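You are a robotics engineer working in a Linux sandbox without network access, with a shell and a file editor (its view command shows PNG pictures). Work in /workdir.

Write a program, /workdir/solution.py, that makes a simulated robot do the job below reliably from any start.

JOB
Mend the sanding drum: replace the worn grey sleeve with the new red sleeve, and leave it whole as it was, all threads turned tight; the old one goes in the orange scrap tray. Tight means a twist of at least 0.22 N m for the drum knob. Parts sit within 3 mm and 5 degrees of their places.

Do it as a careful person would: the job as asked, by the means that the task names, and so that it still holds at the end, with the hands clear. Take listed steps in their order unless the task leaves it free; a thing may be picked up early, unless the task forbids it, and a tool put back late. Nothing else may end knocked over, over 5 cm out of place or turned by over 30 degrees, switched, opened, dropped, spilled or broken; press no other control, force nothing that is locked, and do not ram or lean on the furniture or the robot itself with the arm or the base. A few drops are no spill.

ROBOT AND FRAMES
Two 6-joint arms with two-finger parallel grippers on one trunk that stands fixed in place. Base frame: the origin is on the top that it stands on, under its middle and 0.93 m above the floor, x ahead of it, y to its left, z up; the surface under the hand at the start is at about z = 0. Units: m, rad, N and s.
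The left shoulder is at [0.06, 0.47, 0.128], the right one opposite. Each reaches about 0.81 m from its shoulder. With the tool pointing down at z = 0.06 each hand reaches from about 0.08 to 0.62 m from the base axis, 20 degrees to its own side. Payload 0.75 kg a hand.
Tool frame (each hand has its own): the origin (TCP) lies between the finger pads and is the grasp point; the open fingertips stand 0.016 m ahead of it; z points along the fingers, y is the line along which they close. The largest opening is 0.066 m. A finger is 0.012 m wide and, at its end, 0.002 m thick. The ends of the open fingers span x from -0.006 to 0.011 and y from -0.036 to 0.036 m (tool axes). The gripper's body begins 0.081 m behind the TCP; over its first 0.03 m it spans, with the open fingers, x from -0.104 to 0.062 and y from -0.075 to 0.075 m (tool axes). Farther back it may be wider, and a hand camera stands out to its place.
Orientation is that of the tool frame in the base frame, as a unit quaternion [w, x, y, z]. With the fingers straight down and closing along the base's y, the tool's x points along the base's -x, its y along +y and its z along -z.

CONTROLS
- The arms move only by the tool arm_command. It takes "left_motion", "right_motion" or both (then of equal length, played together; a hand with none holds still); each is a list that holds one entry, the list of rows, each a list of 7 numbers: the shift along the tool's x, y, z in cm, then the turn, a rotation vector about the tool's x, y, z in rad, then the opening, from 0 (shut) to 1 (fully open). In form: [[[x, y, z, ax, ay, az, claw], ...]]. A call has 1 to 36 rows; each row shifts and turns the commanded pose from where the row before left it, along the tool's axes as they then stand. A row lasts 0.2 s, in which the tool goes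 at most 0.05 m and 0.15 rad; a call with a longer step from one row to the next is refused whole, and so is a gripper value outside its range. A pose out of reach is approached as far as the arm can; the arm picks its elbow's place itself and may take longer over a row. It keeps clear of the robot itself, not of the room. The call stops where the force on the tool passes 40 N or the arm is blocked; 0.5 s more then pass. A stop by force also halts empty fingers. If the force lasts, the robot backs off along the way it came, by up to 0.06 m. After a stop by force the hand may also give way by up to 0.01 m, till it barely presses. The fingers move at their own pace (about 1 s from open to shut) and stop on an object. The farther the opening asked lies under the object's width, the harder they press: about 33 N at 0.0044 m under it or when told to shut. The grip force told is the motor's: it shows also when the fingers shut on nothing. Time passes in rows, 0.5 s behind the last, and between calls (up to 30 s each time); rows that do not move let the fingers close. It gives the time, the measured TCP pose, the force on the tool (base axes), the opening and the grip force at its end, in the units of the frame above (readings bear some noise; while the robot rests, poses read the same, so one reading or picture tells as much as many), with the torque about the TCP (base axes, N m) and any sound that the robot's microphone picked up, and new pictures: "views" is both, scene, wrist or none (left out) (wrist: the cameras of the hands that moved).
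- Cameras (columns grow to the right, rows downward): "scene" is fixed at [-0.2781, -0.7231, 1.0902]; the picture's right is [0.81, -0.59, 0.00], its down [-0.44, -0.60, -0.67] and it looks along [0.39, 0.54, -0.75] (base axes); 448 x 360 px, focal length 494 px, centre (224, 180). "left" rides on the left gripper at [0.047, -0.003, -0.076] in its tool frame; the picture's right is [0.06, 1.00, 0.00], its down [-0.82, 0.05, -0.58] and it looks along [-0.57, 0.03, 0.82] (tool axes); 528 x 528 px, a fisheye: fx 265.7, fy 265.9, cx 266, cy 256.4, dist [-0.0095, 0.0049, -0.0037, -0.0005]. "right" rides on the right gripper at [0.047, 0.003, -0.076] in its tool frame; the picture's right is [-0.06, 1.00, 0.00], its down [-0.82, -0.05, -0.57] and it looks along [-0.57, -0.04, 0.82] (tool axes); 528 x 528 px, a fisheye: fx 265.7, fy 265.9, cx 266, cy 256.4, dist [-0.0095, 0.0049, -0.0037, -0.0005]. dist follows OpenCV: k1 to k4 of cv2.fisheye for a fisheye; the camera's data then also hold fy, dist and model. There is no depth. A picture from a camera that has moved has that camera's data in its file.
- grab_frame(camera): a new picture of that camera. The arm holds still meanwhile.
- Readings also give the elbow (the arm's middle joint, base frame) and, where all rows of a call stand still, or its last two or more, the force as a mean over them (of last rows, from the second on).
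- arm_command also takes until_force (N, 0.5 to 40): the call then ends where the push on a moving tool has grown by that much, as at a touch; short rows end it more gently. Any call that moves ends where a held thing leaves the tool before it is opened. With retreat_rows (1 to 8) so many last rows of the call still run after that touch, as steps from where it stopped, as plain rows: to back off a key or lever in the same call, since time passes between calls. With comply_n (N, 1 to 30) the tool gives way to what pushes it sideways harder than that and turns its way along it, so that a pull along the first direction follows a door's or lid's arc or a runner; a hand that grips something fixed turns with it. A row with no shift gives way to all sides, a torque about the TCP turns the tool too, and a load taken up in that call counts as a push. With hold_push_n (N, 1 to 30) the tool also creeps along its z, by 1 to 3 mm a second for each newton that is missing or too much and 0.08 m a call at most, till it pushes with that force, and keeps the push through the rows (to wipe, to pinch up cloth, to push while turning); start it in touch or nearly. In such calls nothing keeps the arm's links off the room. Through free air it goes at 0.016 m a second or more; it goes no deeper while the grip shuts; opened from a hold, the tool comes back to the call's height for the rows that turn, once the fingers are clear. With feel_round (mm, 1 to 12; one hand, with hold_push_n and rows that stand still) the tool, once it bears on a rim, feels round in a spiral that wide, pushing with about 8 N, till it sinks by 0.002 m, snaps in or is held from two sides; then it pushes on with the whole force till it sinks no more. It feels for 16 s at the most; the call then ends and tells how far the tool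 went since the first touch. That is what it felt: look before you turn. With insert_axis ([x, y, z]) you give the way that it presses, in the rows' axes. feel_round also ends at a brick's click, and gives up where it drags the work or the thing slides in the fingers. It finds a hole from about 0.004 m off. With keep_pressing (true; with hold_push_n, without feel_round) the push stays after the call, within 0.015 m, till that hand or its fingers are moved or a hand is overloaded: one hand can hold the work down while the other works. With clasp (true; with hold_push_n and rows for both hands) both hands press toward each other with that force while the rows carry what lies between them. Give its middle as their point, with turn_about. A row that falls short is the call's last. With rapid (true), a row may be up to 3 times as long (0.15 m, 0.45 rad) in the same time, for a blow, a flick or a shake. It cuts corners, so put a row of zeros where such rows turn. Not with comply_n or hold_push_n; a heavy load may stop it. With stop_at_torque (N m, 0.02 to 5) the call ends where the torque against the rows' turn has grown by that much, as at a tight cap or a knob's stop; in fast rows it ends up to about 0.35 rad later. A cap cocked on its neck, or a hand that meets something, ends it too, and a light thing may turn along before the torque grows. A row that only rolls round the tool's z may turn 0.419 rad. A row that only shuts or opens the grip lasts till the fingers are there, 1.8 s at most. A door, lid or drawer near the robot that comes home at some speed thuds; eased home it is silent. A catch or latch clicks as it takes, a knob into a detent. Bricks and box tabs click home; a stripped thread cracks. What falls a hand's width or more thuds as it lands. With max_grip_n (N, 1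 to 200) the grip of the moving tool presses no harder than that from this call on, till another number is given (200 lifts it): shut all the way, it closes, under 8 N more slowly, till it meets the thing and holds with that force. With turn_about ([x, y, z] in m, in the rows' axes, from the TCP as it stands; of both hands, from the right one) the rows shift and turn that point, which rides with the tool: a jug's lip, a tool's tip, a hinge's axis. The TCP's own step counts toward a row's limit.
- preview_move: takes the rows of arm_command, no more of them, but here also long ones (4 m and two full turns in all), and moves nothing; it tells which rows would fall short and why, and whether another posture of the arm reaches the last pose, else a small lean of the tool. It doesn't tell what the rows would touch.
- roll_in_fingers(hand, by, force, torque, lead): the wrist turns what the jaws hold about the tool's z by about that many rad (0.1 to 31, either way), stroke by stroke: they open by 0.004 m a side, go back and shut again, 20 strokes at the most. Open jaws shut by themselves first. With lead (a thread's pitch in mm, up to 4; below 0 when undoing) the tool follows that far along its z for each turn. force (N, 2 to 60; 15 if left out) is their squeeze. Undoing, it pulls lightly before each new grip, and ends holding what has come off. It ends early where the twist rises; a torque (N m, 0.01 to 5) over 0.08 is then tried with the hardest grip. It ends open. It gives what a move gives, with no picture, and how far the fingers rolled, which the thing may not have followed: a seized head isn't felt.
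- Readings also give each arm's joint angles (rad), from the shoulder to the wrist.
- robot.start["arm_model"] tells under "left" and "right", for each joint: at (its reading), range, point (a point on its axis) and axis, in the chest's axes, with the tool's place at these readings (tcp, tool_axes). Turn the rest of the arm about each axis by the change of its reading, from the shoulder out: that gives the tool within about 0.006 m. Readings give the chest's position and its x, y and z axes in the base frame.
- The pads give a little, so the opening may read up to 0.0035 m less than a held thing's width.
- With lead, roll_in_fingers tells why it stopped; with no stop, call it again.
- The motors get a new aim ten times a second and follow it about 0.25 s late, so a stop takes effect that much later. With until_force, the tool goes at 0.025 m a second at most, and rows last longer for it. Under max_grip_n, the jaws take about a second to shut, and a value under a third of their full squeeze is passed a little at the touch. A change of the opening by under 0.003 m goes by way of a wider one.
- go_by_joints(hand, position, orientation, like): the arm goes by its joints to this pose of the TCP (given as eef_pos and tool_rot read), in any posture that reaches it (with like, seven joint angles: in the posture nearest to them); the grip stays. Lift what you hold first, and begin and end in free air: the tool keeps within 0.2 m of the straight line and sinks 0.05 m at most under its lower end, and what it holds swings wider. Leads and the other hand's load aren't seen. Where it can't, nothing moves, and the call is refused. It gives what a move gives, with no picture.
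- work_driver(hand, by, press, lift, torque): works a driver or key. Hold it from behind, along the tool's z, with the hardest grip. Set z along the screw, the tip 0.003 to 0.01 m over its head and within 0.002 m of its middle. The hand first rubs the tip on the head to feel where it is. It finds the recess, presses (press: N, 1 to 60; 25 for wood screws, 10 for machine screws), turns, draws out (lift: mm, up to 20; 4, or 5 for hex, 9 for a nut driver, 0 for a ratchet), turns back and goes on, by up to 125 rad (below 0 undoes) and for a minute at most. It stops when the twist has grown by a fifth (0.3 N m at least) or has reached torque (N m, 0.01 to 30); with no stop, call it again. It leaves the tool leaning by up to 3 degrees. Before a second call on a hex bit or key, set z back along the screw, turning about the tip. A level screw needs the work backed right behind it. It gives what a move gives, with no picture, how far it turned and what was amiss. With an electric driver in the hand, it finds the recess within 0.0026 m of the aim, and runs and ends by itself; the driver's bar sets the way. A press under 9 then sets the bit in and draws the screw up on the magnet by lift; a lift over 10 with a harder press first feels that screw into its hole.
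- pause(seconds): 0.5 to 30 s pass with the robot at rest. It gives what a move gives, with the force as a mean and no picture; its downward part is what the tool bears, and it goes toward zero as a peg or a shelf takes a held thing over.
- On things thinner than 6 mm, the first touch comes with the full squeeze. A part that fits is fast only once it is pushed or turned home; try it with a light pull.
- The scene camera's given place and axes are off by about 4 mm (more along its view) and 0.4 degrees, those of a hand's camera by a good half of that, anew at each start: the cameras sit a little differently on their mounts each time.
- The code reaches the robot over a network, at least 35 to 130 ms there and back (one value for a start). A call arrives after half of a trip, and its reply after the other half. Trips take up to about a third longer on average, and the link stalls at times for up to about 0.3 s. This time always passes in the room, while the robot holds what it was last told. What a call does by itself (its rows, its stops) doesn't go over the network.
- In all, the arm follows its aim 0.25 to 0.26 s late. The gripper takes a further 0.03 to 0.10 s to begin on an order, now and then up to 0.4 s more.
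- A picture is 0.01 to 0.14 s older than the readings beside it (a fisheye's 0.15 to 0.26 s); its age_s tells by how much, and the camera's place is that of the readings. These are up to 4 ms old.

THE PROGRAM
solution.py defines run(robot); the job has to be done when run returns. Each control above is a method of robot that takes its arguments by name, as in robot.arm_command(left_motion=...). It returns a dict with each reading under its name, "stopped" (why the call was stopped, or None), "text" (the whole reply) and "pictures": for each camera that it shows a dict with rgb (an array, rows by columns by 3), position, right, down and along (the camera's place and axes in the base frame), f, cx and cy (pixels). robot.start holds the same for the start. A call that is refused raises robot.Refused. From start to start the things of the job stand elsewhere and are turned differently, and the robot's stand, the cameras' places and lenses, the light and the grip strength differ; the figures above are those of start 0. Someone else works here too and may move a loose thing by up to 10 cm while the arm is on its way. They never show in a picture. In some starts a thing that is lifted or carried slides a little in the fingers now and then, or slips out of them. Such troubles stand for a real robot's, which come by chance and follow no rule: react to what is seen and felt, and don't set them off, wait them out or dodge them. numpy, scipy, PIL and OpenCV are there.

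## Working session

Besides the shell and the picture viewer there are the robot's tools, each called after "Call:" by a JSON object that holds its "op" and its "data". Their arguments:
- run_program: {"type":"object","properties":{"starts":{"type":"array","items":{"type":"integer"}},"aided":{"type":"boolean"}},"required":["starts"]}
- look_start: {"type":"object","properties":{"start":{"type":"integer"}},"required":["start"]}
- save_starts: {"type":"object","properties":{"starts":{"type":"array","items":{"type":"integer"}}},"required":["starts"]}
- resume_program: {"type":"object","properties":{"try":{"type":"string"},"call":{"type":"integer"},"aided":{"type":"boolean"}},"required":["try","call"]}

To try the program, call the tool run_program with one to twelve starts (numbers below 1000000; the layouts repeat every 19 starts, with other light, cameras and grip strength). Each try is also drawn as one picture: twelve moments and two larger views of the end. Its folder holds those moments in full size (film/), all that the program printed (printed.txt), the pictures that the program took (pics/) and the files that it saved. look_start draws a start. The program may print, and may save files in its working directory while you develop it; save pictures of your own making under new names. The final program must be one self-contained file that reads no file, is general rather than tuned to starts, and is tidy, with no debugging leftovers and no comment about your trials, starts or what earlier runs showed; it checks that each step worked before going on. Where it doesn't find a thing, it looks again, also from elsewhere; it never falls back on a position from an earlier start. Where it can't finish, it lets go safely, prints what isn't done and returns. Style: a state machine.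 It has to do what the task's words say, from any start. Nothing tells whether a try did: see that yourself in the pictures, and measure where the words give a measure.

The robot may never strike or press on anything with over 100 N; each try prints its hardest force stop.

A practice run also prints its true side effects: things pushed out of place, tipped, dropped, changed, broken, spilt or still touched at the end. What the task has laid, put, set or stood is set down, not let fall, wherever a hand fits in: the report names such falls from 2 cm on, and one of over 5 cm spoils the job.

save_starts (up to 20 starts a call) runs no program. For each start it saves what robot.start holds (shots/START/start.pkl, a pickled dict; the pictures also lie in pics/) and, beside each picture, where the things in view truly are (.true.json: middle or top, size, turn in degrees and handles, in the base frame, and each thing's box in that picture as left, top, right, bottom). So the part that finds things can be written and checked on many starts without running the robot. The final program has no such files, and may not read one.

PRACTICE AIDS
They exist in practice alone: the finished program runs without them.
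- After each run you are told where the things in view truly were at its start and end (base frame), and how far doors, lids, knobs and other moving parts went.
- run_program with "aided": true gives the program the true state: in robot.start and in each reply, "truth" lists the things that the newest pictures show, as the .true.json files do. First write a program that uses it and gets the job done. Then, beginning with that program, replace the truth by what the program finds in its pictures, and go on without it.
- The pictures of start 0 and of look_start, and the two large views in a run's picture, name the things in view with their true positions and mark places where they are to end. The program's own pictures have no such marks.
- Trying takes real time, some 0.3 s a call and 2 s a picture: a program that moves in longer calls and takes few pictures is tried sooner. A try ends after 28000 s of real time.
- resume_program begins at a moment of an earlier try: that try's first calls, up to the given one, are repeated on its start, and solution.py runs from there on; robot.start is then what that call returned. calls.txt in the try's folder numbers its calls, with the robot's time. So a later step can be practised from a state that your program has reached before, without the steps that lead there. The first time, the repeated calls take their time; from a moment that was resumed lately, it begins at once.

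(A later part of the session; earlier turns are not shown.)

```bash
cd /workdir && ls -la . src dev runs && cat src/0_head.py src/1_view.py
```

```text
.:
total 48
drwxr-xr-x  8 agent agent  4096 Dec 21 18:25 .
drwxr-xr-x 22 root  root   4096 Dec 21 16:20 ..
drwxr-xr-x  2 agent agent  4096 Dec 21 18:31 dev
drwxr-xr-x  2 agent agent  4096 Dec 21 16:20 pics
drwxr-xr-x 14 agent agent  4096 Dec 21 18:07 runs
drwxr-xr-x 21 agent agent  4096 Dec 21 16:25 shots
-rw-r--r--  1 agent agent 12745 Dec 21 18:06 solution.py
drwxr-xr-x  2 agent agent  4096 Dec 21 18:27 src
drwxr-xr-x  3 agent agent  4096 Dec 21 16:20 start0

dev:
total 8752
drwxr-xr-x 2 agent agent    4096 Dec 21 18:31 .
drwxr-xr-x 8 agent agent    4096 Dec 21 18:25 ..
-rw-r--r-- 1 agent agent     953 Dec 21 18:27 cal.py
-rw-r--r-- 1 agent agent    1353 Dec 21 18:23 col.py
-rw-r--r-- 1 agent agent    1578 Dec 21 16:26 common.py
-rw-r--r-- 1 agent agent    9580 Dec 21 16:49 core.py
-rw-r--r-- 1 agent agent    1638 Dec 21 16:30 e2.py
-rw-r--r-- 1 agent agent    1503 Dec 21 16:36 e3.py
-rw-r--r-- 1 agent agent    2318 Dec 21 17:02 e4.py
-rw-r--r-- 1 agent agent    1682 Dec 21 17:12 e5.py
-rw-r--r-- 1 agent agent    1294 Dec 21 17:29 e6.py
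-rw-r--r-- 1 agent agent    1939 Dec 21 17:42 e7.py
-rw-r--r-- 1 agent agent    1105 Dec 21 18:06 e8.py
-rw-r--r-- 1 agent agent    2060 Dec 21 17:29 ehead.py
-rw-r--r-- 1 agent agent    1200 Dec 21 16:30 kin0.py
-rw-r--r-- 1 agent agent     518 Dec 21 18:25 ld.py
-rw-r--r-- 1 agent agent 3197289 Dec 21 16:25 m0.png
-rw-r--r-- 1 agent agent 1906341 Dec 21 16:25 m1.png
-rw-r--r-- 1 agent agent     417 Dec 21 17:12 mkres.py
-rw-r--r-- 1 agent agent     427 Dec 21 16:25 mont.py
-rw-r--r-- 1 agent agent     833 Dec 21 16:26 ov.py
-rw-r--r-- 1 agent agent    1000 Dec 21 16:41 plot.py
-rw-r--r-- 1 agent agent    6891 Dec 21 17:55 res.py
-rw-r--r-- 1 agent agent     677 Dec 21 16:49 show.py
-rw-r--r-- 1 agent agent     575 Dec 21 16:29 t1.py
-rw-r--r-- 1 agent agent    1036 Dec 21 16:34 t2.py
-rw-r--r-- 1 agent agent     532 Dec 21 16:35 t3.py
-rw-r--r-- 1 agent agent     874 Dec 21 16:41 t4.py
-rw-r--r-- 1 agent agent     681 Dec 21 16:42 t5.py
-rw-r--r-- 1 agent agent    2999 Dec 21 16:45 t6.py
-rw-r--r-- 1 agent agent     545 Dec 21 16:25 tab.py
-rw-r--r-- 1 agent agent     831 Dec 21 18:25 v1.py
-rw-r--r-- 1 agent agent     512 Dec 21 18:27 v2.py
-rw-r--r-- 1 agent agent     522 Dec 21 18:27 v3.py
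-rw-r--r-- 1 agent agent     440 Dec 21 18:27 v4.py
-rw-r--r-- 1 agent agent    2575 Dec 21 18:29 v5.py
-rw-r--r-- 1 agent agent    1310 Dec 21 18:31 v6.py
-rw-r--r-- 1 agent agent    1519 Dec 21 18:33 v7.py
-rw-r--r-- 1 agent agent    3325 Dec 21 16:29 vis0.py
-rw-r--r-- 1 agent agent 1561675 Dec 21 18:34 z.png
-rw-r--r-- 1 agent agent     529 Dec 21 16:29 z.py
-rw-r--r-- 1 agent agent  830467 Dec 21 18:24 z1.png
-rw-r--r-- 1 agent agent 1289236 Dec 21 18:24 z2.png

runs:
total 56
drwxr-xr-x 14 agent agent 4096 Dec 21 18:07 .
drwxr-xr-x  8 agent agent 4096 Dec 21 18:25 ..
drwxr-xr-x  4 agent agent 4096 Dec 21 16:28 002_start7
drwxr-xr-x  4 agent agent 4096 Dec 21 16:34 003_start7
drwxr-xr-x  4 agent agent 4096 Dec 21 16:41 004_start7
drwxr-xr-x  4 agent agent 4096 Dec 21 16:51 005_start7
drwxr-xr-x  4 agent agent 4096 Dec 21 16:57 006_start7
drwxr-xr-x  4 agent agent 4096 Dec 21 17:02 007_start7
drwxr-xr-x  4 agent agent 4096 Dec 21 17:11 008_start7
drwxr-xr-x  4 agent agent 4096 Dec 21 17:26 009_start7
drwxr-xr-x  4 agent agent 4096 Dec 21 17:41 010_start7
drwxr-xr-x  4 agent agent 4096 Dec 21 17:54 011_start7
drwxr-xr-x  4 agent agent 4096 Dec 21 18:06 012_start7
drwxr-xr-x  4 agent agent 4096 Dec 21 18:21 013_start7

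src:
total 32
drwxr-xr-x 2 agent agent  4096 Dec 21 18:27 .
drwxr-xr-x 8 agent agent  4096 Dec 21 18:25 ..
-rw-r--r-- 1 agent agent  2662 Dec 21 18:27 0_head.py
-rw-r--r-- 1 agent agent 11416 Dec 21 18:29 1_view.py
-rw-r--r-- 1 agent agent  8010 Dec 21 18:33 2_shape.py
"""Mend the sanding drum: take it apart, scrap the worn sleeve, fit the new one and tighten the knob.

The hand cameras are located against the edge of the kit board, and every part is found by fitting
its outline. A state machine (class Job) works through the steps and checks each before the next.
Units are m, rad, N; a pose is a point p and a rotation matrix R.
"""
import cv2
import numpy as np
from scipy.ndimage import maximum_filter
from scipy.spatial.transform import Rotation

UP = np.array([0.0, 0.0, 1.0])
MAT_Z = 0.011                          # top of the kit board
BOARD_HALF = np.array([0.31, 0.155])


# ---------------------------------------------------------------- geometry

def rot(vector):
    return cv2.Rodrigues(np.asarray(vector, float))[0]


def rotvec(R):
    return Rotation.from_matrix(R).as_rotvec()


def orthonormal(M):
    u, _, v = np.linalg.svd(np.asarray(M, float))
    return u @ v


def unit(v):
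    return v / (np.linalg.norm(v, axis=-1, keepdims=True) + 1e-12)


def wrap(angle, period=2 * np.pi):
    return (angle + period / 2) % period - period / 2


def at_height(p, z):
    return np.array([p[0], p[1], z])


def apart(a, b):
    """Distance over the ground."""
    return np.linalg.norm((np.asarray(a)[..., :2] - np.asarray(b)[..., :2]), axis=-1)


def down(yaw, lean=0.0):
    """Tool pointing down, its camera facing along yaw, the fingertips leaning that way by lean."""
    return rot(UP * yaw) @ np.diag([-1.0, 1.0, -1.0]) @ rot([0, -lean, 0])


def yaw_of(R):
    return np.arctan2(-R[0, 1], R[1, 1])


def tilt_of(R):
    return np.arccos(np.clip(R[2, 2], -1, 1))


def grid(*axes):
    return np.stack(np.meshgrid(*axes, indexing='ij'), -1).reshape(-1, len(axes))


def span(half, step):
    n = int(round(half / step))
    return np.arange(-n, n + 1) * step


def robust_step(residual, error, sigma, scale):
    """One Gauss-Newton step on six pose parameters; error is their distance from the prior."""
    r = residual(np.zeros(6))
    J = np.stack([(residual(d) - r) / 1e-5 for d in np.eye(6) * 1e-5], 1)
    w = 1 / (1 + (r / scale) ** 2) ** 2 / max(scale / 3, 0.5) ** 2
    prior = np.diag(1 / np.square(sigma))
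    return -np.linalg.solve(J.T @ (J * w[:, None]) + prior, J.T @ (w * r) + prior @ error), r


def peak(profiles, offsets, score):
    """Sub-sample place of the best-scoring peak in each row of profiles."""
    k = score[:, 1:-1].argmax(1) + 1
    i = np.arange(len(k))
    a, b, c = profiles[i, k - 1], profiles[i, k], profiles[i, k + 1]
    shift = np.clip((a - c) / np.minimum(a - 2 * b + c, -1e-6) / 2, -1, 1)
    return offsets[k] + shift * (offsets[1] - offsets[0]), score[i, k]


# ---------------------------------------------------------------- pictures

# Colours relative to the mat: log(R/G), log(B/G), log brightness, and the spread of each.
COLOURS = {
    'blue': ((-0.12, 0.16, -0.1), (0.09, 0.06, 0.6)),
    'red': ((0.58, -0.12, -0.7), (0.18, 0.12, 0.8)),
    'yellow': ((0.24, -0.78, -0.1), (0.14, 0.18, 0.7)),
    'grey': ((0.15, -0.07, -0.5), (0.08, 0.07, 0.6)),
    'tan': ((0.25, -0.36, -0.2), (0.11, 0.11, 0.7)),
    'orange': ((0.66, -0.62, -0.1), (0.18, 0.24, 0.5)),
    'black': ((0.08, 0.04, -1.0), (0.10, 0.08, 0.45)),
    'steel': ((0.09, 0.05, 0.05), (0.06, 0.05, 0.5)),
    'brass': ((0.28, -0.80, -0.4), (0.16, 0.35, 0.6)),
}

# Straight edges of a finger's outline (mm, tool frame, from its pad): ends and outward direction.
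FINGER_EDGES = (((7.0, 0, 17.1), (-0.2, 0, 17.2), (0, -1, 0), 5),
                ((-3.1, 0.4, 13.4), (-17.4, 4.4, -25.3), (-1, -1, 0), 14),
                ((8.7, 4.3, 13.5), (13.3, 13.5, -8.8), (1, 0, 1), 12))
FINGER_OUTLINE = ((-27, 7, -50), (-19.1, 4.9, -30), (-1.7, 0, 17.2), (8, 0, 17.1), (8.2, 3.3, 16),
                  (14.6, 16, -15), (21, 32, -46), (21, 70, -60), (-30, 70, -90))


def finger_points(points, opening, side):
    return (np.array(points) / 1000 + [0, opening / 2, 0]) * [1, side, 1]


class View:
    """A picture of a hand camera and the pose (t, R) from which it was taken."""

    def __init__(self, picture):
        self.lens = picture
        self.rgb = picture['rgb'].astype(np.float32)
        self.t = np.array(picture['position'], float)
        self.R = orthonormal(np.array([picture['right'], picture['down'], picture['along']]).T)
        self.log = np.log(cv2.GaussianBlur(self.rgb, (0, 0), 0.6) + 12)
        self.clear = np.zeros(self.rgb.shape[:2], np.float32)
        cv2.circle(self.clear, (int(picture['cx']), int(picture['cy'])), 275, 1, -1)
        self.clear[:3] = self.clear[425:] = self.clear[:, :3] = self.clear[:, -3:] = 0
        self.mat = np.median(self.rgb[20:200, 100:430].reshape(-1, 3), 0)
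        self.cache = {}

    def project(self, X, t=None, R=None):
        C = (X - (self.t if t is None else t)) @ (self.R if R is None else R)
        lens = self.lens
        r = np.hypot(C[..., 0], C[..., 1]) + 1e-12
        angle = np.arctan2(r, C[..., 2])
        gain = angle * np.polyval([*lens['dist'][::-1], 1], angle * angle) / r
        return np.stack([lens['cx'] + lens['f'] * gain * C[..., 0],
                         lens['cy'] + lens['fy'] * gain * C[..., 1]], -1)

    @staticmethod
    def sample(image, uv):
        flat = uv.reshape(-1, 2).astype(np.float32)
        padded = np.resize(flat, (len(flat) // 1024 + 1, 1024, 2))
        values = cv2.remap(image, padded, None, cv2.INTER_LINEAR)
        return values.reshape(-1, *image.shape[2:])[:len(flat)].reshape(uv.shape[:-1] + image.shape[2:])

    def shows(self, X):
        return self.sample(self.clear, self.project(X)) > 0.99

    def normals(self, P, tangents, outward=None):
        """Picture points of the edge points P, and the edge's normals there."""
        uv = self.project(P)
        along = self.project(P + tangents * 1e-4) - uv
        n = unit(along[..., ::-1] * [1, -1])
        if outward is not None:
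            n *= np.sign(((self.project(P + outward * 1e-4) - uv) * n).sum(-1, keepdims=True))
        return uv, n

    def profiles(self, image, uv, n, offsets):
        return self.sample(image, uv[:, None] + offsets[None, :, None] * n[:, None])

    def hide_fingers(self, p, R, opening):
        for side in (1, -1):
            corners = finger_points(FINGER_OUTLINE, opening, side) @ R.T + p
            outline = np.concatenate([np.linspace(a, b, 8) for a, b in zip(corners, np.roll(corners, -1, 0))])
            polygon = [self.project(outline).round().astype(np.int32)]
            cv2.fillPoly(self.clear, polygon, 0)
            cv2.polylines(self.clear, polygon, True, 0, 5)

    def colour(self, name):
        """How much each pixel looks like this colour, from 0 to 1."""
        if name not in self.cache:
            L = np.log((cv2.GaussianBlur(self.rgb, (0, 0), 0.8) + 4) / (self.mat + 4))
            tone = np.stack([L[..., 0] - L[..., 1], L[..., 2] - L[..., 1], L.mean(2)], -1)
            mean, spread = COLOURS[name]
            self.cache[name] = np.exp(-0.5 * (((tone - mean) / spread) ** 2).sum(2)).astype(np.float32)
        return self.cache[name]

    def edge_score(self, uv, n):
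        """How clearly an edge with normal n passes through uv, from 0 to 1."""
        if 'edges' not in self.cache:
            gx, gy = (cv2.Sobel(self.log, cv2.CV_32F, *d) / 8 for d in ((1, 0), (0, 1)))
            S = np.stack([(gx * gx).sum(2), (gx * gy).sum(2), (gy * gy).sum(2)], -1)
            strength = cv2.dilate(S[..., 0] + S[..., 2], np.ones((3, 3)))
            self.cache['edges'] = S / (strength + 0.02 ** 2)[..., None] * self.clear[..., None]
        S = self.sample(self.cache['edges'], uv)
        return S[..., 0] * n[..., 0] ** 2 + 2 * S[..., 1] * n[..., 0] * n[..., 1] + S[..., 2] * n[..., 1] ** 2

    def nearest_edges(self, uv, n, reach):
        """For each point, the offset along n to the most likely edge, and whether there is one."""
        offsets = span(reach + 1, 0.5)
        L = self.profiles(self.rgb, uv, n, span(reach + 2, 0.5))
        slope = np.linalg.norm(L[:, 4:] - L[:, :-4], axis=2) / np.sqrt(L.mean((1, 2)) + 10)[:, None]
        crest = (slope >= np.roll(slope, 1, 1)) & (slope >= np.roll(slope, -1, 1)) & (slope > 0.5)
        offset, score = peak(slope, offsets, crest * np.sqrt(slope) / (1 + (offsets / reach) ** 2))
        return offset, score > 0

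    def fit_mount(self, p, R, opening):
        """The camera's pose in the tool frame, from the outline of the fingers."""
        t0, R0 = self.t, self.R = R.T @ (self.t - p), R.T @ self.R
        P, T, N = (np.concatenate(x) for x in zip(*[
            (finger_points(np.linspace(a, b, count), opening, side),
             np.tile(unit(np.subtract(b, a)) * [1, side, 1], (count, 1)),
             np.tile(np.multiply(outward, [1, side, 1]), (count, 1)))
            for side in (1, -1) for a, b, outward, count in FINGER_EDGES]))
        for reach, scale in ((20, 5), (10, 2), (5, 1), (3, 0.5)):
            uv, n = self.normals(P, T, N)
            L = self.profiles(self.rgb, uv, n, span(reach + 2, 0.5)).mean(2)
            rise = (L[:, 5:-3] - L[:, 3:-5]) * (L[:, :-8] < 80)
            offset, score = peak(rise, span(reach, 0.5), rise)
            good = score > 8
            r = self.fit_camera(P[good], (uv + offset[:, None] * n)[good], n[good],
                                t0, R0, (0.002, 0.003), scale)
        return self.t, self.R, np.sum(np.abs(r) < 1) / len(P)

    def fit_camera(self, P, seen, n, t0, R0, sigma, scale):
        """Move the camera so that the points P fall on the edges seen; returns what is left, in pixels."""
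        for _ in range(4):
            d, r = robust_step(
                lambda d: ((self.project(P, self.t + d[:3], rot(d[3:]) @ self.R) - seen) * n).sum(1),
                np.r_[self.t - t0, rotvec(self.R @ R0.T)], np.repeat(sigma, 3), scale)
            self.t, self.R = self.t + d[:3], rot(d[3:]) @ self.R
        return r


class Board:
    """The kit board, whose cream border is the reference for the cameras."""

    def __init__(self, x, y, yaw):
        self.p, self.R, self.yaw = np.array([x, y, MAT_Z]), rot(UP * yaw), yaw
        self.edge, self.tangents, self.outward = self.outline(0.004, 0.005)

    def outline(self, inset, step):
        half = BOARD_HALF - inset
        rows = []
        for k in (0, 1):
            along, across = self.R[:, k], self.R[:, 1 - k]
            rows += [(self.p + along * u + side * across * half[1 - k], along, side * across)
                     for side in (1, -1) for u in span(half[k] - 0.008, step)]
        return [np.array(x) for x in zip(*rows)]

    def margin(self, X):
        """How far inside the board's edge these points lie."""
        return (BOARD_HALF - np.abs((X[..., :2] - self.p[:2]) @ self.R[:2, :2])).min(-1)

    def spots(self, step, inset):
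        local = grid(span(BOARD_HALF[0] - inset, step), span(BOARD_HALF[1] - inset, step), [0.0])
        return local @ self.R.T + self.p

    def find_border(self, view, reach):
        """Where the green of the mat gives way to the border, near each expected edge point."""
        uv, n = view.normals(self.edge, self.tangents, self.outward)
        rgb = view.profiles(view.rgb, uv, n, span(reach + 9, 0.5))
        light, red = rgb.sum(2) + 1, rgb[..., 0]
        warmth = (red - rgb[..., 1]) / light

        def at(A, k):
            return A[:, 18 + k:A.shape[1] - 18 + k]

        rise = (at(red, 1) - at(red, -1)) / (at(red, -6) + 10)
        inside = (at(warmth, -5) + at(warmth, -9) + at(warmth, -14)) / 3
        outside = (at(warmth, 8) + at(warmth, 12) + at(warmth, 17)) / 3
        likely = ((outside - inside > 0.018) & (inside < 0.012) & (inside > -0.11) & (outside < 0.12)
                  & (at(light, -14) > 120) & (at(light, 17) > 150) & (at(light, 3) > at(light, -8) * 1.05)
                  & (np.abs(at(light, -14) / at(light, -6) - 1) < 0.2)
                  & (rise >= np.roll(rise, 1, 1)) & (rise >= np.roll(rise, -1, 1)))
        offset, score = peak(rise, span(reach, 0.5), rise * likely)
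        good = score > 0.04
        return self.edge[good], (uv + offset[:, None] * n)[good], n[good]

    def locate(self, view, rough):
        """Correct the view's pose by the border; returns how many edge points agree."""
        t0, R0 = view.t, view.R
        stages = ((40, 12), (20, 5), (8, 3), (5, 1.5), (3, 0.8)) if rough else ((10, 3), (5, 1.5), (3, 0.8))
        for reach, scale in stages:
            r = view.fit_camera(*self.find_border(view, reach), t0, R0,
                                (0.01, 0.07) if rough else (0.002, 0.008), scale)
        inside = self.spots(0.01, 0.015)
        tones = view.sample(view.rgb, view.project(inside))[view.shows(inside)]
        if len(tones) > 30:
            greenness = np.log((tones[:, 1] + 4) ** 2 / (tones[:, 0] + 4) / (tones[:, 2] + 4))
            view.mat = np.median(tones[np.abs(greenness - np.percentile(greenness, 65)) < 0.06], 0)
        return int(np.sum(np.abs(r) < 1.2))

    @staticmethod
    def search(view):
        """Likely places of the board: rectangles that are greener inside than outside."""
        cell = 0.01
        xs, ys = np.arange(-0.3, 0.9, cell), np.arange(-0.7, 0.7, cell)
        ground = grid(xs, ys, [MAT_Z])
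        smooth = np.log(cv2.GaussianBlur(view.rgb, (0, 0), 2) + 4)
        green = view.sample(smooth[..., 1] - smooth[..., 0], view.project(ground))
        green = np.where(view.shows(ground), green, np.nan).reshape(len(xs), len(ys))
        centres = grid(np.arange(0.12, 0.5, cell), span(0.28, cell))
        ranked = []
        for yaw in np.radians(np.arange(-180, 0, 3)):
            edge, _, outward = Board(0, 0, yaw).outline(0, 0.04)
            inner, outer = (green[tuple(np.round(
                (centres[:, None] + (edge + outward * d)[:, :2] - [xs[0], ys[0]]) / cell).astype(int).T)]
                for d in (-0.018, 0.018))
            score = np.nansum(np.clip(inner - outer, -0.1, 0.14) - 0.04, 0)
            ranked.append((score.max(), *centres[score.argmax()], yaw))
        return [Board(*row[1:]) for row in sorted(ranked, reverse=True)[:3]]
```

```bash
cd /workdir && cat src/2_shape.py && cat dev/core.py
```

```text
# ---------------------------------------------------------------- parts

def loop(radius, z, count=48):
    """Points and tangents of a level ring; radius may be a function of the angle."""
    a = np.arange(count) * 2 * np.pi / count + np.array([[0], [1e-3]])
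    r = radius(a) if callable(radius) else radius
    P = np.stack([r * np.cos(a), r * np.sin(a), np.full(a.shape, z)], -1)
    return P[0], unit(P[1] - P[0])


class Shape:
    """A round part about its z axis, the origin in the middle of its underside (given in mm).

    rings:  (radius, z, side) of its edges; side is 1 or -1 where only the near or far half shows
    solids: (inner radius, outer radius, z from, z to, has a smooth side) of its bulk
    paint:  (radius, z, colour) of rings on its surface
    """

    def __init__(self, rings=(), solids=(), paint=()):
        self.rings, self.solids, self.paint = list(rings), list(solids), list(paint)
        self.height = max(s[3] for s in self.solids) / 1000
        self.radius = max(s[1] for s in self.solids) / 1000
        self.lobed = any(callable(ring[0]) for ring in self.rings)

    def carrying(self, other, z):
        z *= 1000
        return Shape(self.rings + [(r, h + z, side) for r, h, side in other.rings],
                     self.solids + [(a, b, lo + z, hi + z, side) for a, b, lo, hi, side in other.solids],
                     self.paint + [(r, h + z, name) for r, h, name in other.paint])

    def hides(self, X, eye):
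        """Whether the part stands between the eye and the points X (all in its own frame)."""
        X = X * 1000
        d = eye * 1000 - X
        d[:, 2] += 1e-9
        nearest = -(X[:, :2] * d[:, :2]).sum(1) / ((d[:, :2] ** 2).sum(1) + 1e-12)
        hidden = np.zeros(len(X), bool)
        for inner, outer, lo, hi, _ in self.solids:
            a, b = np.sort([(lo + 0.3 - X[:, 2]) / d[:, 2], (hi - 0.3 - X[:, 2]) / d[:, 2]], 0).clip(0, 1)
            r = [np.linalg.norm(X[:, :2] + s[:, None] * d[:, :2], axis=1) for s in (a, b, nearest.clip(a, b))]
            hidden |= (b > a) & (r[2] < outer - 0.4) & (np.maximum(r[0], r[1]) > inner + 0.4)
        return hidden

    def edges(self, eye):
        """Points and tangents of the edges and outlines that face the eye."""
        parts = []
        for r, z, side in self.rings:
            P, T = loop(r, z, 72 if callable(r) else int(np.clip(2.5 * r, 24, 72)))
            keep = side * (np.cross(T, UP) * (eye * 1000 - P)).sum(1) >= 0
            parts.append((P[keep], T[keep]))
        bearing, distance = np.arctan2(eye[1], eye[0]), np.hypot(*eye[:2]) * 1000
        for _, r, lo, hi, side in self.solids:
            if side and distance > 1.3 * r:
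                z = np.linspace(lo, hi, int((hi - lo) / 5) + 2)[1:-1, None]
                for a in bearing + np.array([1, -1]) * np.arccos(r / distance):
                    parts.append((z * UP + [r * np.cos(a), r * np.sin(a), 0], np.tile(UP, (len(z), 1))))
        P, T = (np.concatenate(x) for x in zip(*parts))
        return P / 1000, T


def star(a):
    return 19.0 - 2.3 * np.cos(6 * a)


def sleeve(colour):
    return Shape(rings=[(25.7, 38, 0), (23.8, 38, 0), (25.7, 0, 1), (23.8, 0, -1)],
                 solids=[(23.8, 25.7, 0, 38, True)],
                 paint=[(25.7, 12, colour), (25.7, 26, colour), (23.8, 12, 'tan'), (23.8, 28, 'tan')])


STAND = Shape(rings=[(62, 0, 1), (61.8, 14.5, 0), (25.4, 35, 0), (21.2, 112, -1), (3.8, 135, 0)],
              solids=[(0, 62, 0, 14.5, False), (0, 25.4, 32, 35, False), (0, 22.3, 35, 111, True),
                      (0, 4, 111, 135, True)],
              paint=[(55, 15, 'blue'), (44, 15, 'blue'), (22.3, 55, 'black'), (22.3, 95, 'black'),
                     (14, 112, 'black')])
SHAPES = {
    'grey': sleeve('grey'), 'red': sleeve('red'), 'yellow': sleeve('yellow'),
    'washer': Shape(rings=[(25.6, 2.4, -1), (25.5, 0, 1), (12.5, 12.2, 0), (4.4, 12, 0), (4.4, 0, -1)],
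                    solids=[(4.4, 25.5, 0, 2.4, False), (4.4, 12.5, 2.4, 12, False)],
                    paint=[(21, 2.4, 'steel'), (17, 2.4, 'steel'), (9, 12, 'steel')]),
    'knob': Shape(rings=[(star, 21, -1), (star, 13, 1), (5.9, 23, 0), (4.2, 23, 0)],
                  solids=[(4, 11, 0, 12, False), (4, 16.7, 12, 23, False)],
                  paint=[(13, 23, 'black'), (9, 23, 'black'), (5, 23, 'brass')]),
}
SEATS = {'grey': 0.036, 'red': 0.036, 'yellow': 0.074, 'washer': 0.112, 'knob': 0.124}


def drum(parts):
    shape = STAND
    for name in parts:
        shape = shape.carrying(SHAPES[name], SEATS[name])
    return shape


class Sighting:
    """A shape at a pose (p, R), compared with one view. Other sightings may hide a part of it."""

    def __init__(self, view, shape, p, R=np.eye(3), behind=()):
        self.view, self.shape, self.behind = view, shape, behind
        self.p, self.R = np.array(p, float), R
        self.agree = 0.0                # share of the visible edges that the fit explains

    def eye(self):
        return (self.view.t - self.p) @ self.R

    def visible(self, local):
        X = local @ self.R.T + self.p
        seen = self.view.shows(X) & ~self.shape.hides(local, self.eye())
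        for other in self.behind:
            seen &= ~other.shape.hides((X - other.p) @ other.R, other.eye())
        return seen

    def edges(self):
        P, T = self.shape.edges(self.eye())
        seen = self.visible(P)
        return P[seen], T[seen]

    def search(self, shifts, turns, sigma, axes=np.eye(3)):
        """The best fit that starts from here or from one of these shifts and turns about the middle."""
        middle = UP * self.shape.height / 2
        ranked = []
        for turn in turns:
            R = rot(turn) @ self.R
            p = self.p + (self.R - R) @ middle
            P, T = Sighting(self.view, self.shape, p, R, self.behind).edges()
            if len(P) >= 20:
                P, T = (x[::len(P) // 100 + 1] @ R.T for x in (P, T))
                _, n = self.view.normals(P + p, T)
                score = self.view.edge_score(self.view.project(P + (p + shifts)[:, None]), n).mean(1)
                ranked.append((score.max(), p + shifts[score.argmax()], R))
        ranked.sort(key=lambda row: -row[0])
        starts = [row[1:] for row in ranked[:3]] + [(self.p, self.R)]
        fits = [Sighting(self.view, self.shape, p, R, self.behind).refine(sigma, axes) for p, R in starts]
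        return max(fits, key=lambda fit: fit.agree)

    def refine(self, sigma, axes=np.eye(3)):
        """Fit the pose to the edges; sigma tells how far it may go along and about the axes."""
        middle = UP * self.shape.height / 2
        centre, R0 = self.p + self.R @ middle, self.R
        x = np.zeros(6)

        def pose(x):
            R = rot(axes @ x[3:]) @ R0
            return centre + axes @ x[:3] - R @ middle, R

        def residual(d):
            p, R = pose(x + d)
            return ((self.view.project(P[good] @ R.T + p) - seen[good]) * n[good]).sum(1)

        for reach, scale in ((4, 2), (3, 1), (2, 0.7)):
            P, T = self.edges()
            if len(P) < 20:
                return self
            uv, n = self.view.normals(P @ self.R.T + self.p, T @ self.R.T)
            offset, good = self.view.nearest_edges(uv, n, reach)
            seen = uv + offset[:, None] * n
            for _ in range(3):
                d, r = robust_step(residual, x, sigma, scale)
                x = x + d
            self.p, self.R = pose(x)
        self.agree = np.sum(np.abs(r) < 1.0) / len(P)
        return self

    def colours(self):
        """For each colour of the shape that is in sight, how well the picture matches it."""
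        found = {}
        for r, z, name in self.shape.paint:
            P = loop(r, z, 36)[0] / 1000
            X = P[self.visible(P)] @ self.R.T + self.p
            found.setdefault(name, []).extend(self.view.sample(self.view.colour(name), self.view.project(X)))
        return {name: float(np.mean(values)) for name, values in found.items() if len(values) > 3}

import numpy as np, cv2
from scipy.spatial.transform import Rotation as Rot
UP=np.array([0,0,1.])
def rotv(v): return cv2.Rodrigues(np.asarray(v,float))[0]
def logr(R): return Rot.from_matrix(R).as_rotvec()
def ortho(M):
    u,_,v=np.linalg.svd(np.asarray(M,float));return u@v
def down(yaw,lean=0): return rotv([0,0,yaw])@np.diag([-1.,1,-1])@rotv([0,-lean,0])
JN=[0,1,3,4,5,6]
class View:
    def __init__(s,p):
        s.p=p; s.rgb=p['rgb'].astype(np.float32)
        s.R0=ortho(np.array([p['right'],p['down'],p['along']]).T); s.t0=np.array(p['position'],float); s.R=s.R0.copy(); s.t=s.t0.copy()
    def pc(s,X):
        p=s.p
        if p.get('model')=='fisheye':
            r=np.hypot(X[:,0],X[:,1])+1e-12; th=np.arctan2(r,X[:,2]); k=p['dist'];t2=th*th
            td=th*(1+t2*(k[0]+t2*(k[1]+t2*(k[2]+t2*k[3]))))
            return np.c_[p['cx']+p['f']*td*X[:,0]/r,p['cy']+p['fy']*td*X[:,1]/r]
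        return np.c_[p['cx']+p['f']*X[:,0]/X[:,2],p['cy']+p['f']*X[:,1]/X[:,2]]
    def proj(s,X,R=None,t=None):
        return s.pc((np.atleast_2d(X)-(s.t if t is None else t))@(s.R if R is None else R))
    def sample(s,uv,img=None):
        return cv2.remap(s.rgb if img is None else img,uv[...,0].astype(np.float32),uv[...,1].astype(np.float32),cv2.INTER_LINEAR,borderValue=0)
def board_pts(b,inset=.004):
    a=b[2];u=np.array([np.cos(a),np.sin(a),0]);v=np.array([-np.sin(a),np.cos(a),0]);c=np.array([b[0],b[1],.011])
    hx,hy=.31-inset,.155-inset;P=[];N=[];T=[]
    for sg in(1,-1):
        for x in np.arange(-hx+.008,hx-.005,.005): P.append(c+u*x+sg*v*hy);N.append(sg*v);T.append(u)
        for y in np.arange(-hy+.008,hy-.005,.005): P.append(c+v*y+sg*u*hx);N.append(sg*u);T.append(v)
    return np.array(P),np.array(N),np.array(T)
def normals(V,P,N,T):
    uv=V.proj(P);t=V.proj(P+T*1e-4)-uv;n=np.c_[t[:,1],-t[:,0]];n/=np.linalg.norm(n,axis=1)[:,None]+1e-12
    n*=np.sign(((V.proj(P+N*1e-4)-uv)*n).sum(1))[:,None]
    return uv,n
def board_edges(V,P,N,T,S):
    uv,n=normals(V,P,N,T)
    o=np.arange(-S-9,S+9.01,.5);prof=V.sample(uv[:,None]+o[None,:,None]*n[:,None])
    L=prof.sum(2)+1;a=(prof[...,0]-prof[...,1])/L;R=prof[...,0]
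    m=len(o)-36;sl=lambda A,k:A[:,18+k:18+k+m]
    g=(sl(R,1)-sl(R,-1))/(sl(R,-6)+10)
    ain=(sl(a,-5)+sl(a,-9)+sl(a,-14))/3;aout=(sl(a,8)+sl(a,12)+sl(a,17))/3
    ok=(aout-ain>.018)&(ain<.012)&(ain>-.11)&(aout<.12)&(sl(L,-14)>120)&(sl(L,17)>150)&(sl(L,3)>sl(L,-8)*1.05)&(np.abs(sl(L,-14)/sl(L,-6)-1)<.2)
    ok[:,1:-1]&=(g[:,1:-1]>=g[:,2:])&(g[:,1:-1]>=g[:,:-2]);ok[:,0]=ok[:,-1]=False
    sc=np.where(ok,g,0);k=sc.argmax(1);i=np.arange(len(k));good=sc[i,k]>.04;k=k.clip(1,m-2)
    y0,y1,y2=g[i,k-1],g[i,k],g[i,k+1];off=o[18+k]+.25*(y0-y2)/np.minimum(y0-2*y1+y2,-1e-6)
    return good,uv+off[:,None]*n,n
def fit_cam(V,b,inset=.004,sig=(.01,.07),stages=((40,12),(20,5),(8,2),(4,1),(3,.6))):
    P,N,T=board_pts(b,inset);t0,R0=V.t.copy(),V.R.copy()
    for S,sc in stages:
        good,q,n=board_edges(V,P,N,T,S);Pg,q,n=P[good],q[good],n[good]
        for it in range(4):
            f=lambda d:((V.proj(Pg,rotv(d[3:])@V.R,V.t+d[:3])-q)*n).sum(1)
            r=f(np.zeros(6));J=np.array([(f(np.eye(6)[k]*1e-5)-r)/1e-5 for k in range(6)]).T
            w=1/(1+(r/sc)**2)**2/max(sc,.7)**2;W=np.diag([1/sig[0]**2]*3+[1/sig[1]**2]*3)
            e=np.r_[V.t-t0,logr(V.R@R0.T)];H=J.T@(J*w[:,None])+W
            d=-np.linalg.solve(H,J.T@(w*r)+W@e);V.t=V.t+d[:3];V.R=rotv(d[3:])@V.R
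    inl=np.abs(r)<1.5
    return inl.sum(),np.sqrt((r[inl]**2).mean()),np.sqrt(np.diag(np.linalg.inv(H)))
FING=[((8,0,17.1),(-1.7,0,17.2),np.linspace(.2,.8,5),(0,-1,0)),((-1.7,0,17.2),(-19.1,4.9,-30),np.linspace(.08,.9,14),(-1,-1,0)),((8.2,3.3,16),(14.6,16,-15),np.linspace(.08,.8,12),(1,0,1))]
def finger_pts(o):
    P=[];N=[];T=[]
    for sg in(1,-1):
        M=np.array([1,sg,1])
        for a,b,u,n in FING:
            a,b=np.array(a)/1000,np.array(b)/1000
            for x in u:P.append((a+(b-a)*x+[0,o/2,0])*M);N.append(np.array(n)*M);T.append((b-a)*M/np.linalg.norm(b-a))
    return np.array(P),np.array(N,float),np.array(T)
def fit_mount(V,p,R,o):
    V.R=R.T@V.R0;V.t=R.T@(V.t0-p);t0,R0=V.t.copy(),V.R.copy();P,N,T=finger_pts(o)
    for S,sc in((20,5),(10,2),(5,1),(3,.5)):
        uv,n=normals(V,P,N,T);of=np.arange(-S-2,S+2.01,.5);L=V.sample(uv[:,None]+of[None,:,None]*n[:,None]).mean(2)
        g=(L[:,5:-3]-L[:,3:-5])*(L[:,:-8]<80)
        k=g.argmax(1).clip(1,g.shape[1]-2);i=np.arange(len(k));y0,y1,y2=g[i,k-1],g[i,k],g[i,k+1]
        q=uv+(of[4+k]+.25*np.clip((y0-y2)/np.minimum(y0-2*y1+y2,-1e-6),-2,2))[:,None]*n;good=y1>8
        for it in range(5):
            f=lambda d:((V.proj(P,rotv(d[3:])@V.R,V.t+d[:3])-q)*n).sum(1)
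            r=f(np.zeros(6));J=np.array([(f(np.eye(6)[k]*1e-5)-r)/1e-5 for k in range(6)]).T
            w=good/(1+(r/sc)**2)**2/sc**2;W=np.diag([1/.002**2]*3+[1/.003**2]*3)
            e=np.r_[V.t-t0,logr(V.R@R0.T)];H=J.T@(J*w[:,None])+W
            d=-np.linalg.solve(H,J.T@(w*r)+W@e);V.t=V.t+d[:3];V.R=rotv(d[3:])@V.R
    return V.t.copy(),V.R.copy(),(good&(np.abs(r)<1)).sum()
class Arm:
    BAND=np.array([.004,.021,.006,.004,.005,.004])
    def __init__(s,robot,h):
        st=robot.start;s.robot=robot;s.h=h
        m=st['arm_model'][h] if 'arm_model' in st else MODEL[h];c=np.array([0,0,.128])
        s.at=np.array(m['at'])[JN];s.lim=np.array(m['range'])[JN]
        s.pt=np.array(m['point'])[JN]+c;s.ax=np.array(m['axis'])[JN];s.ax/=np.linalg.norm(s.ax,axis=1)[:,None]
        s.p0=np.array(m['tcp'])+c;s.R0=ortho(np.array(m['tool_axes']).T)
        s.read(st);s.band=s.BAND.copy();s.lag=np.zeros(6);s.known=False;s.grip=1.
        s.dR=np.eye(3);s.dt=np.zeros(3)
    def fk(s,q):
        R=np.eye(3);t=np.zeros(3);ax=[];pt=[]
        for i in range(6):
            ax.append(R@s.ax[i]);pt.append(R@s.pt[i]+t)
            Q=rotv(s.ax[i]*(q[i]-s.at[i]));t=t+R@(s.pt[i]-Q@s.pt[i]);R=R@Q
        p=R@s.p0+t;ax=np.array(ax)
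        return p,R@s.R0,np.vstack([np.cross(ax,p-np.array(pt)).T,ax.T])
    def ik(s,p,R,q):
        q=np.array(q,float)
        for i in range(30):
            a,B,J=s.fk(q);e=np.r_[p-a,logr(R@B.T)]
            if np.abs(e).max()<1e-5:return q
            d=np.linalg.solve(J.T@J+1e-6*np.eye(6),J.T@e);q=q+d*min(1,.3/np.abs(d).max());q[2]=max(q[2],.1)
        raise RuntimeError(f'out of reach {p}')
    def read(s,r):
        h=s.h;s.r=r;s.q=np.array(r[h+'_joint angles'])[JN];s.pr=np.array(r[h+'_eef_pos']);s.Rr=Rot.from_quat(np.roll(r[h+'_tool_rot'],-1)).as_matrix()
        s.open=r[h+'_opening'];s.F=np.array(r[h+'_wrist_force']);s.T=np.array(r[h+'_torque'])
    @property
    def p(s): return s.pr+s.dt
    @property
    def R(s): return s.dR@s.Rr
    def move(s,p,R,step=.025,turn=.12,hold=1,free=True,**kw):
        a,B,_=s.fk(s.q);pt=p-s.dt+(a-s.pr);Rt=s.dR.T@R@s.Rr.T@B
        w=logr(Rt@B.T);n=int(max(1,np.ceil(np.linalg.norm(pt-a)/step),np.ceil(np.linalg.norm(w)/turn)))
        us=np.arange(1,n+1)/n
        if n>2: us=np.r_[us[:-1],1-.4/n,1-.12/n,1]
        q=s.q;path=[]
        for u in us: q=s.ik(a+(pt-a)*u,rotv(w*u)@B,q);path.append(q)
        return s.follow(path,hold,free,**kw)
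    def follow(s,path,hold=1,free=True,**kw):
        q=s.q.copy();lag=s.lag.copy();c=[q+lag];sg=np.zeros(6);ref=q.copy();run=np.zeros(6)
        for qk in path:
            d=qk-ref;mv=np.abs(d)>.0012;ns=np.where(mv,np.sign(d),sg);run=np.where(ns==sg,run,0)+np.abs(d)*mv;sg=ns
            ref=np.where(mv,qk,ref);lag=np.where(mv,sg*s.band,lag);c.append(ref+lag)
        poses=[s.fk(x)[:2] for x in c];rows=[]
        for (a,A),(b,B) in zip(poses,poses[1:]):
            w=logr(A.T@B);lim=.41 if np.hypot(w[0],w[1])<1e-4 and np.linalg.norm(b-a)<1e-5 else .148
            n=int(max(1,np.ceil(np.linalg.norm(b-a)/.048),np.ceil(np.linalg.norm(w)/lim)))
            for k in range(n):rows.append([*((A@rotv(w*k/n)).T@(b-a)/n*100),*(w/n),s.grip])
        rows+=[[0,0,0,0,0,0,s.grip]]*hold
        for k in range(0,len(rows),36):
            r=s.rows(rows[k:k+36],**kw)
            if r['stopped']:return r
        seen=c[-1]-s.q
        if free:
            sure=(run>.006)&(np.abs(s.q-q)>.002)
            flipped=sure&(sg*s.lag<-.6*s.band)&s.known
            s.band=np.where(flipped,np.clip(s.band+.25*(sg*seen-s.band),.5*s.BAND,1.8*s.BAND),s.band)
            s.lag=np.where(sure,sg*s.band,np.clip(seen,-s.band,s.band));s.known=True
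        else: s.lag=seen
        return r
    def rows(s,rows,**kw):
        r=s.robot.arm_command(**{s.h+'_motion':[[list(map(float,x)) for x in rows]]},**kw);s.read(r)
        if r['stopped']:print('STOP',r['stopped']);s.lost()
        return r
    def lost(s): s.lag=np.zeros(6);s.known=False
    def err(s,p,R): return s.p-p,logr(s.R@R.T)
    def settle(s,p,R,tol=(.0007,.0015,.012),tries=4,**kw):
        for k in range(tries):
            e,w=s.err(p,R)
            if np.hypot(*e[:2])<tol[0] and abs(e[2])<tol[1] and np.linalg.norm(w)<tol[2]:break
            s.move(p,R,**kw);s.trace.append((s.err(p,R)[0]*1000).round(1).tolist())
    trace=[]
    def jaw(s,width,n=None,**kw):
        s.grip=float(np.clip(width/.066,0,1))
        q=s.q;r=s.rows([[0,0,0,0,0,0,s.grip]]*(n or 2),**kw);s.lag=np.clip(s.lag+q-s.q,-s.band,s.band);return r
    def snap(s):
        r=s.robot.grab_frame(camera=s.h);return View(r['pictures'][s.h])
    def calibrate(s,V):
        s.mt,s.mR,n=fit_mount(V,s.pr,s.Rr,s.open);return n
    def locate(s,V,b,first=False):
        V.t=s.p+s.R@s.mt;V.R=s.R@s.mR
        res=fit_cam(V,b) if first else fit_cam(V,b,sig=(.003,.012),stages=((12,3),(5,1),(3,.6)))
        R=V.R@s.mR.T;s.dR=R@s.Rr.T;s.dt=V.t-R@s.mt-s.pr;return res
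```

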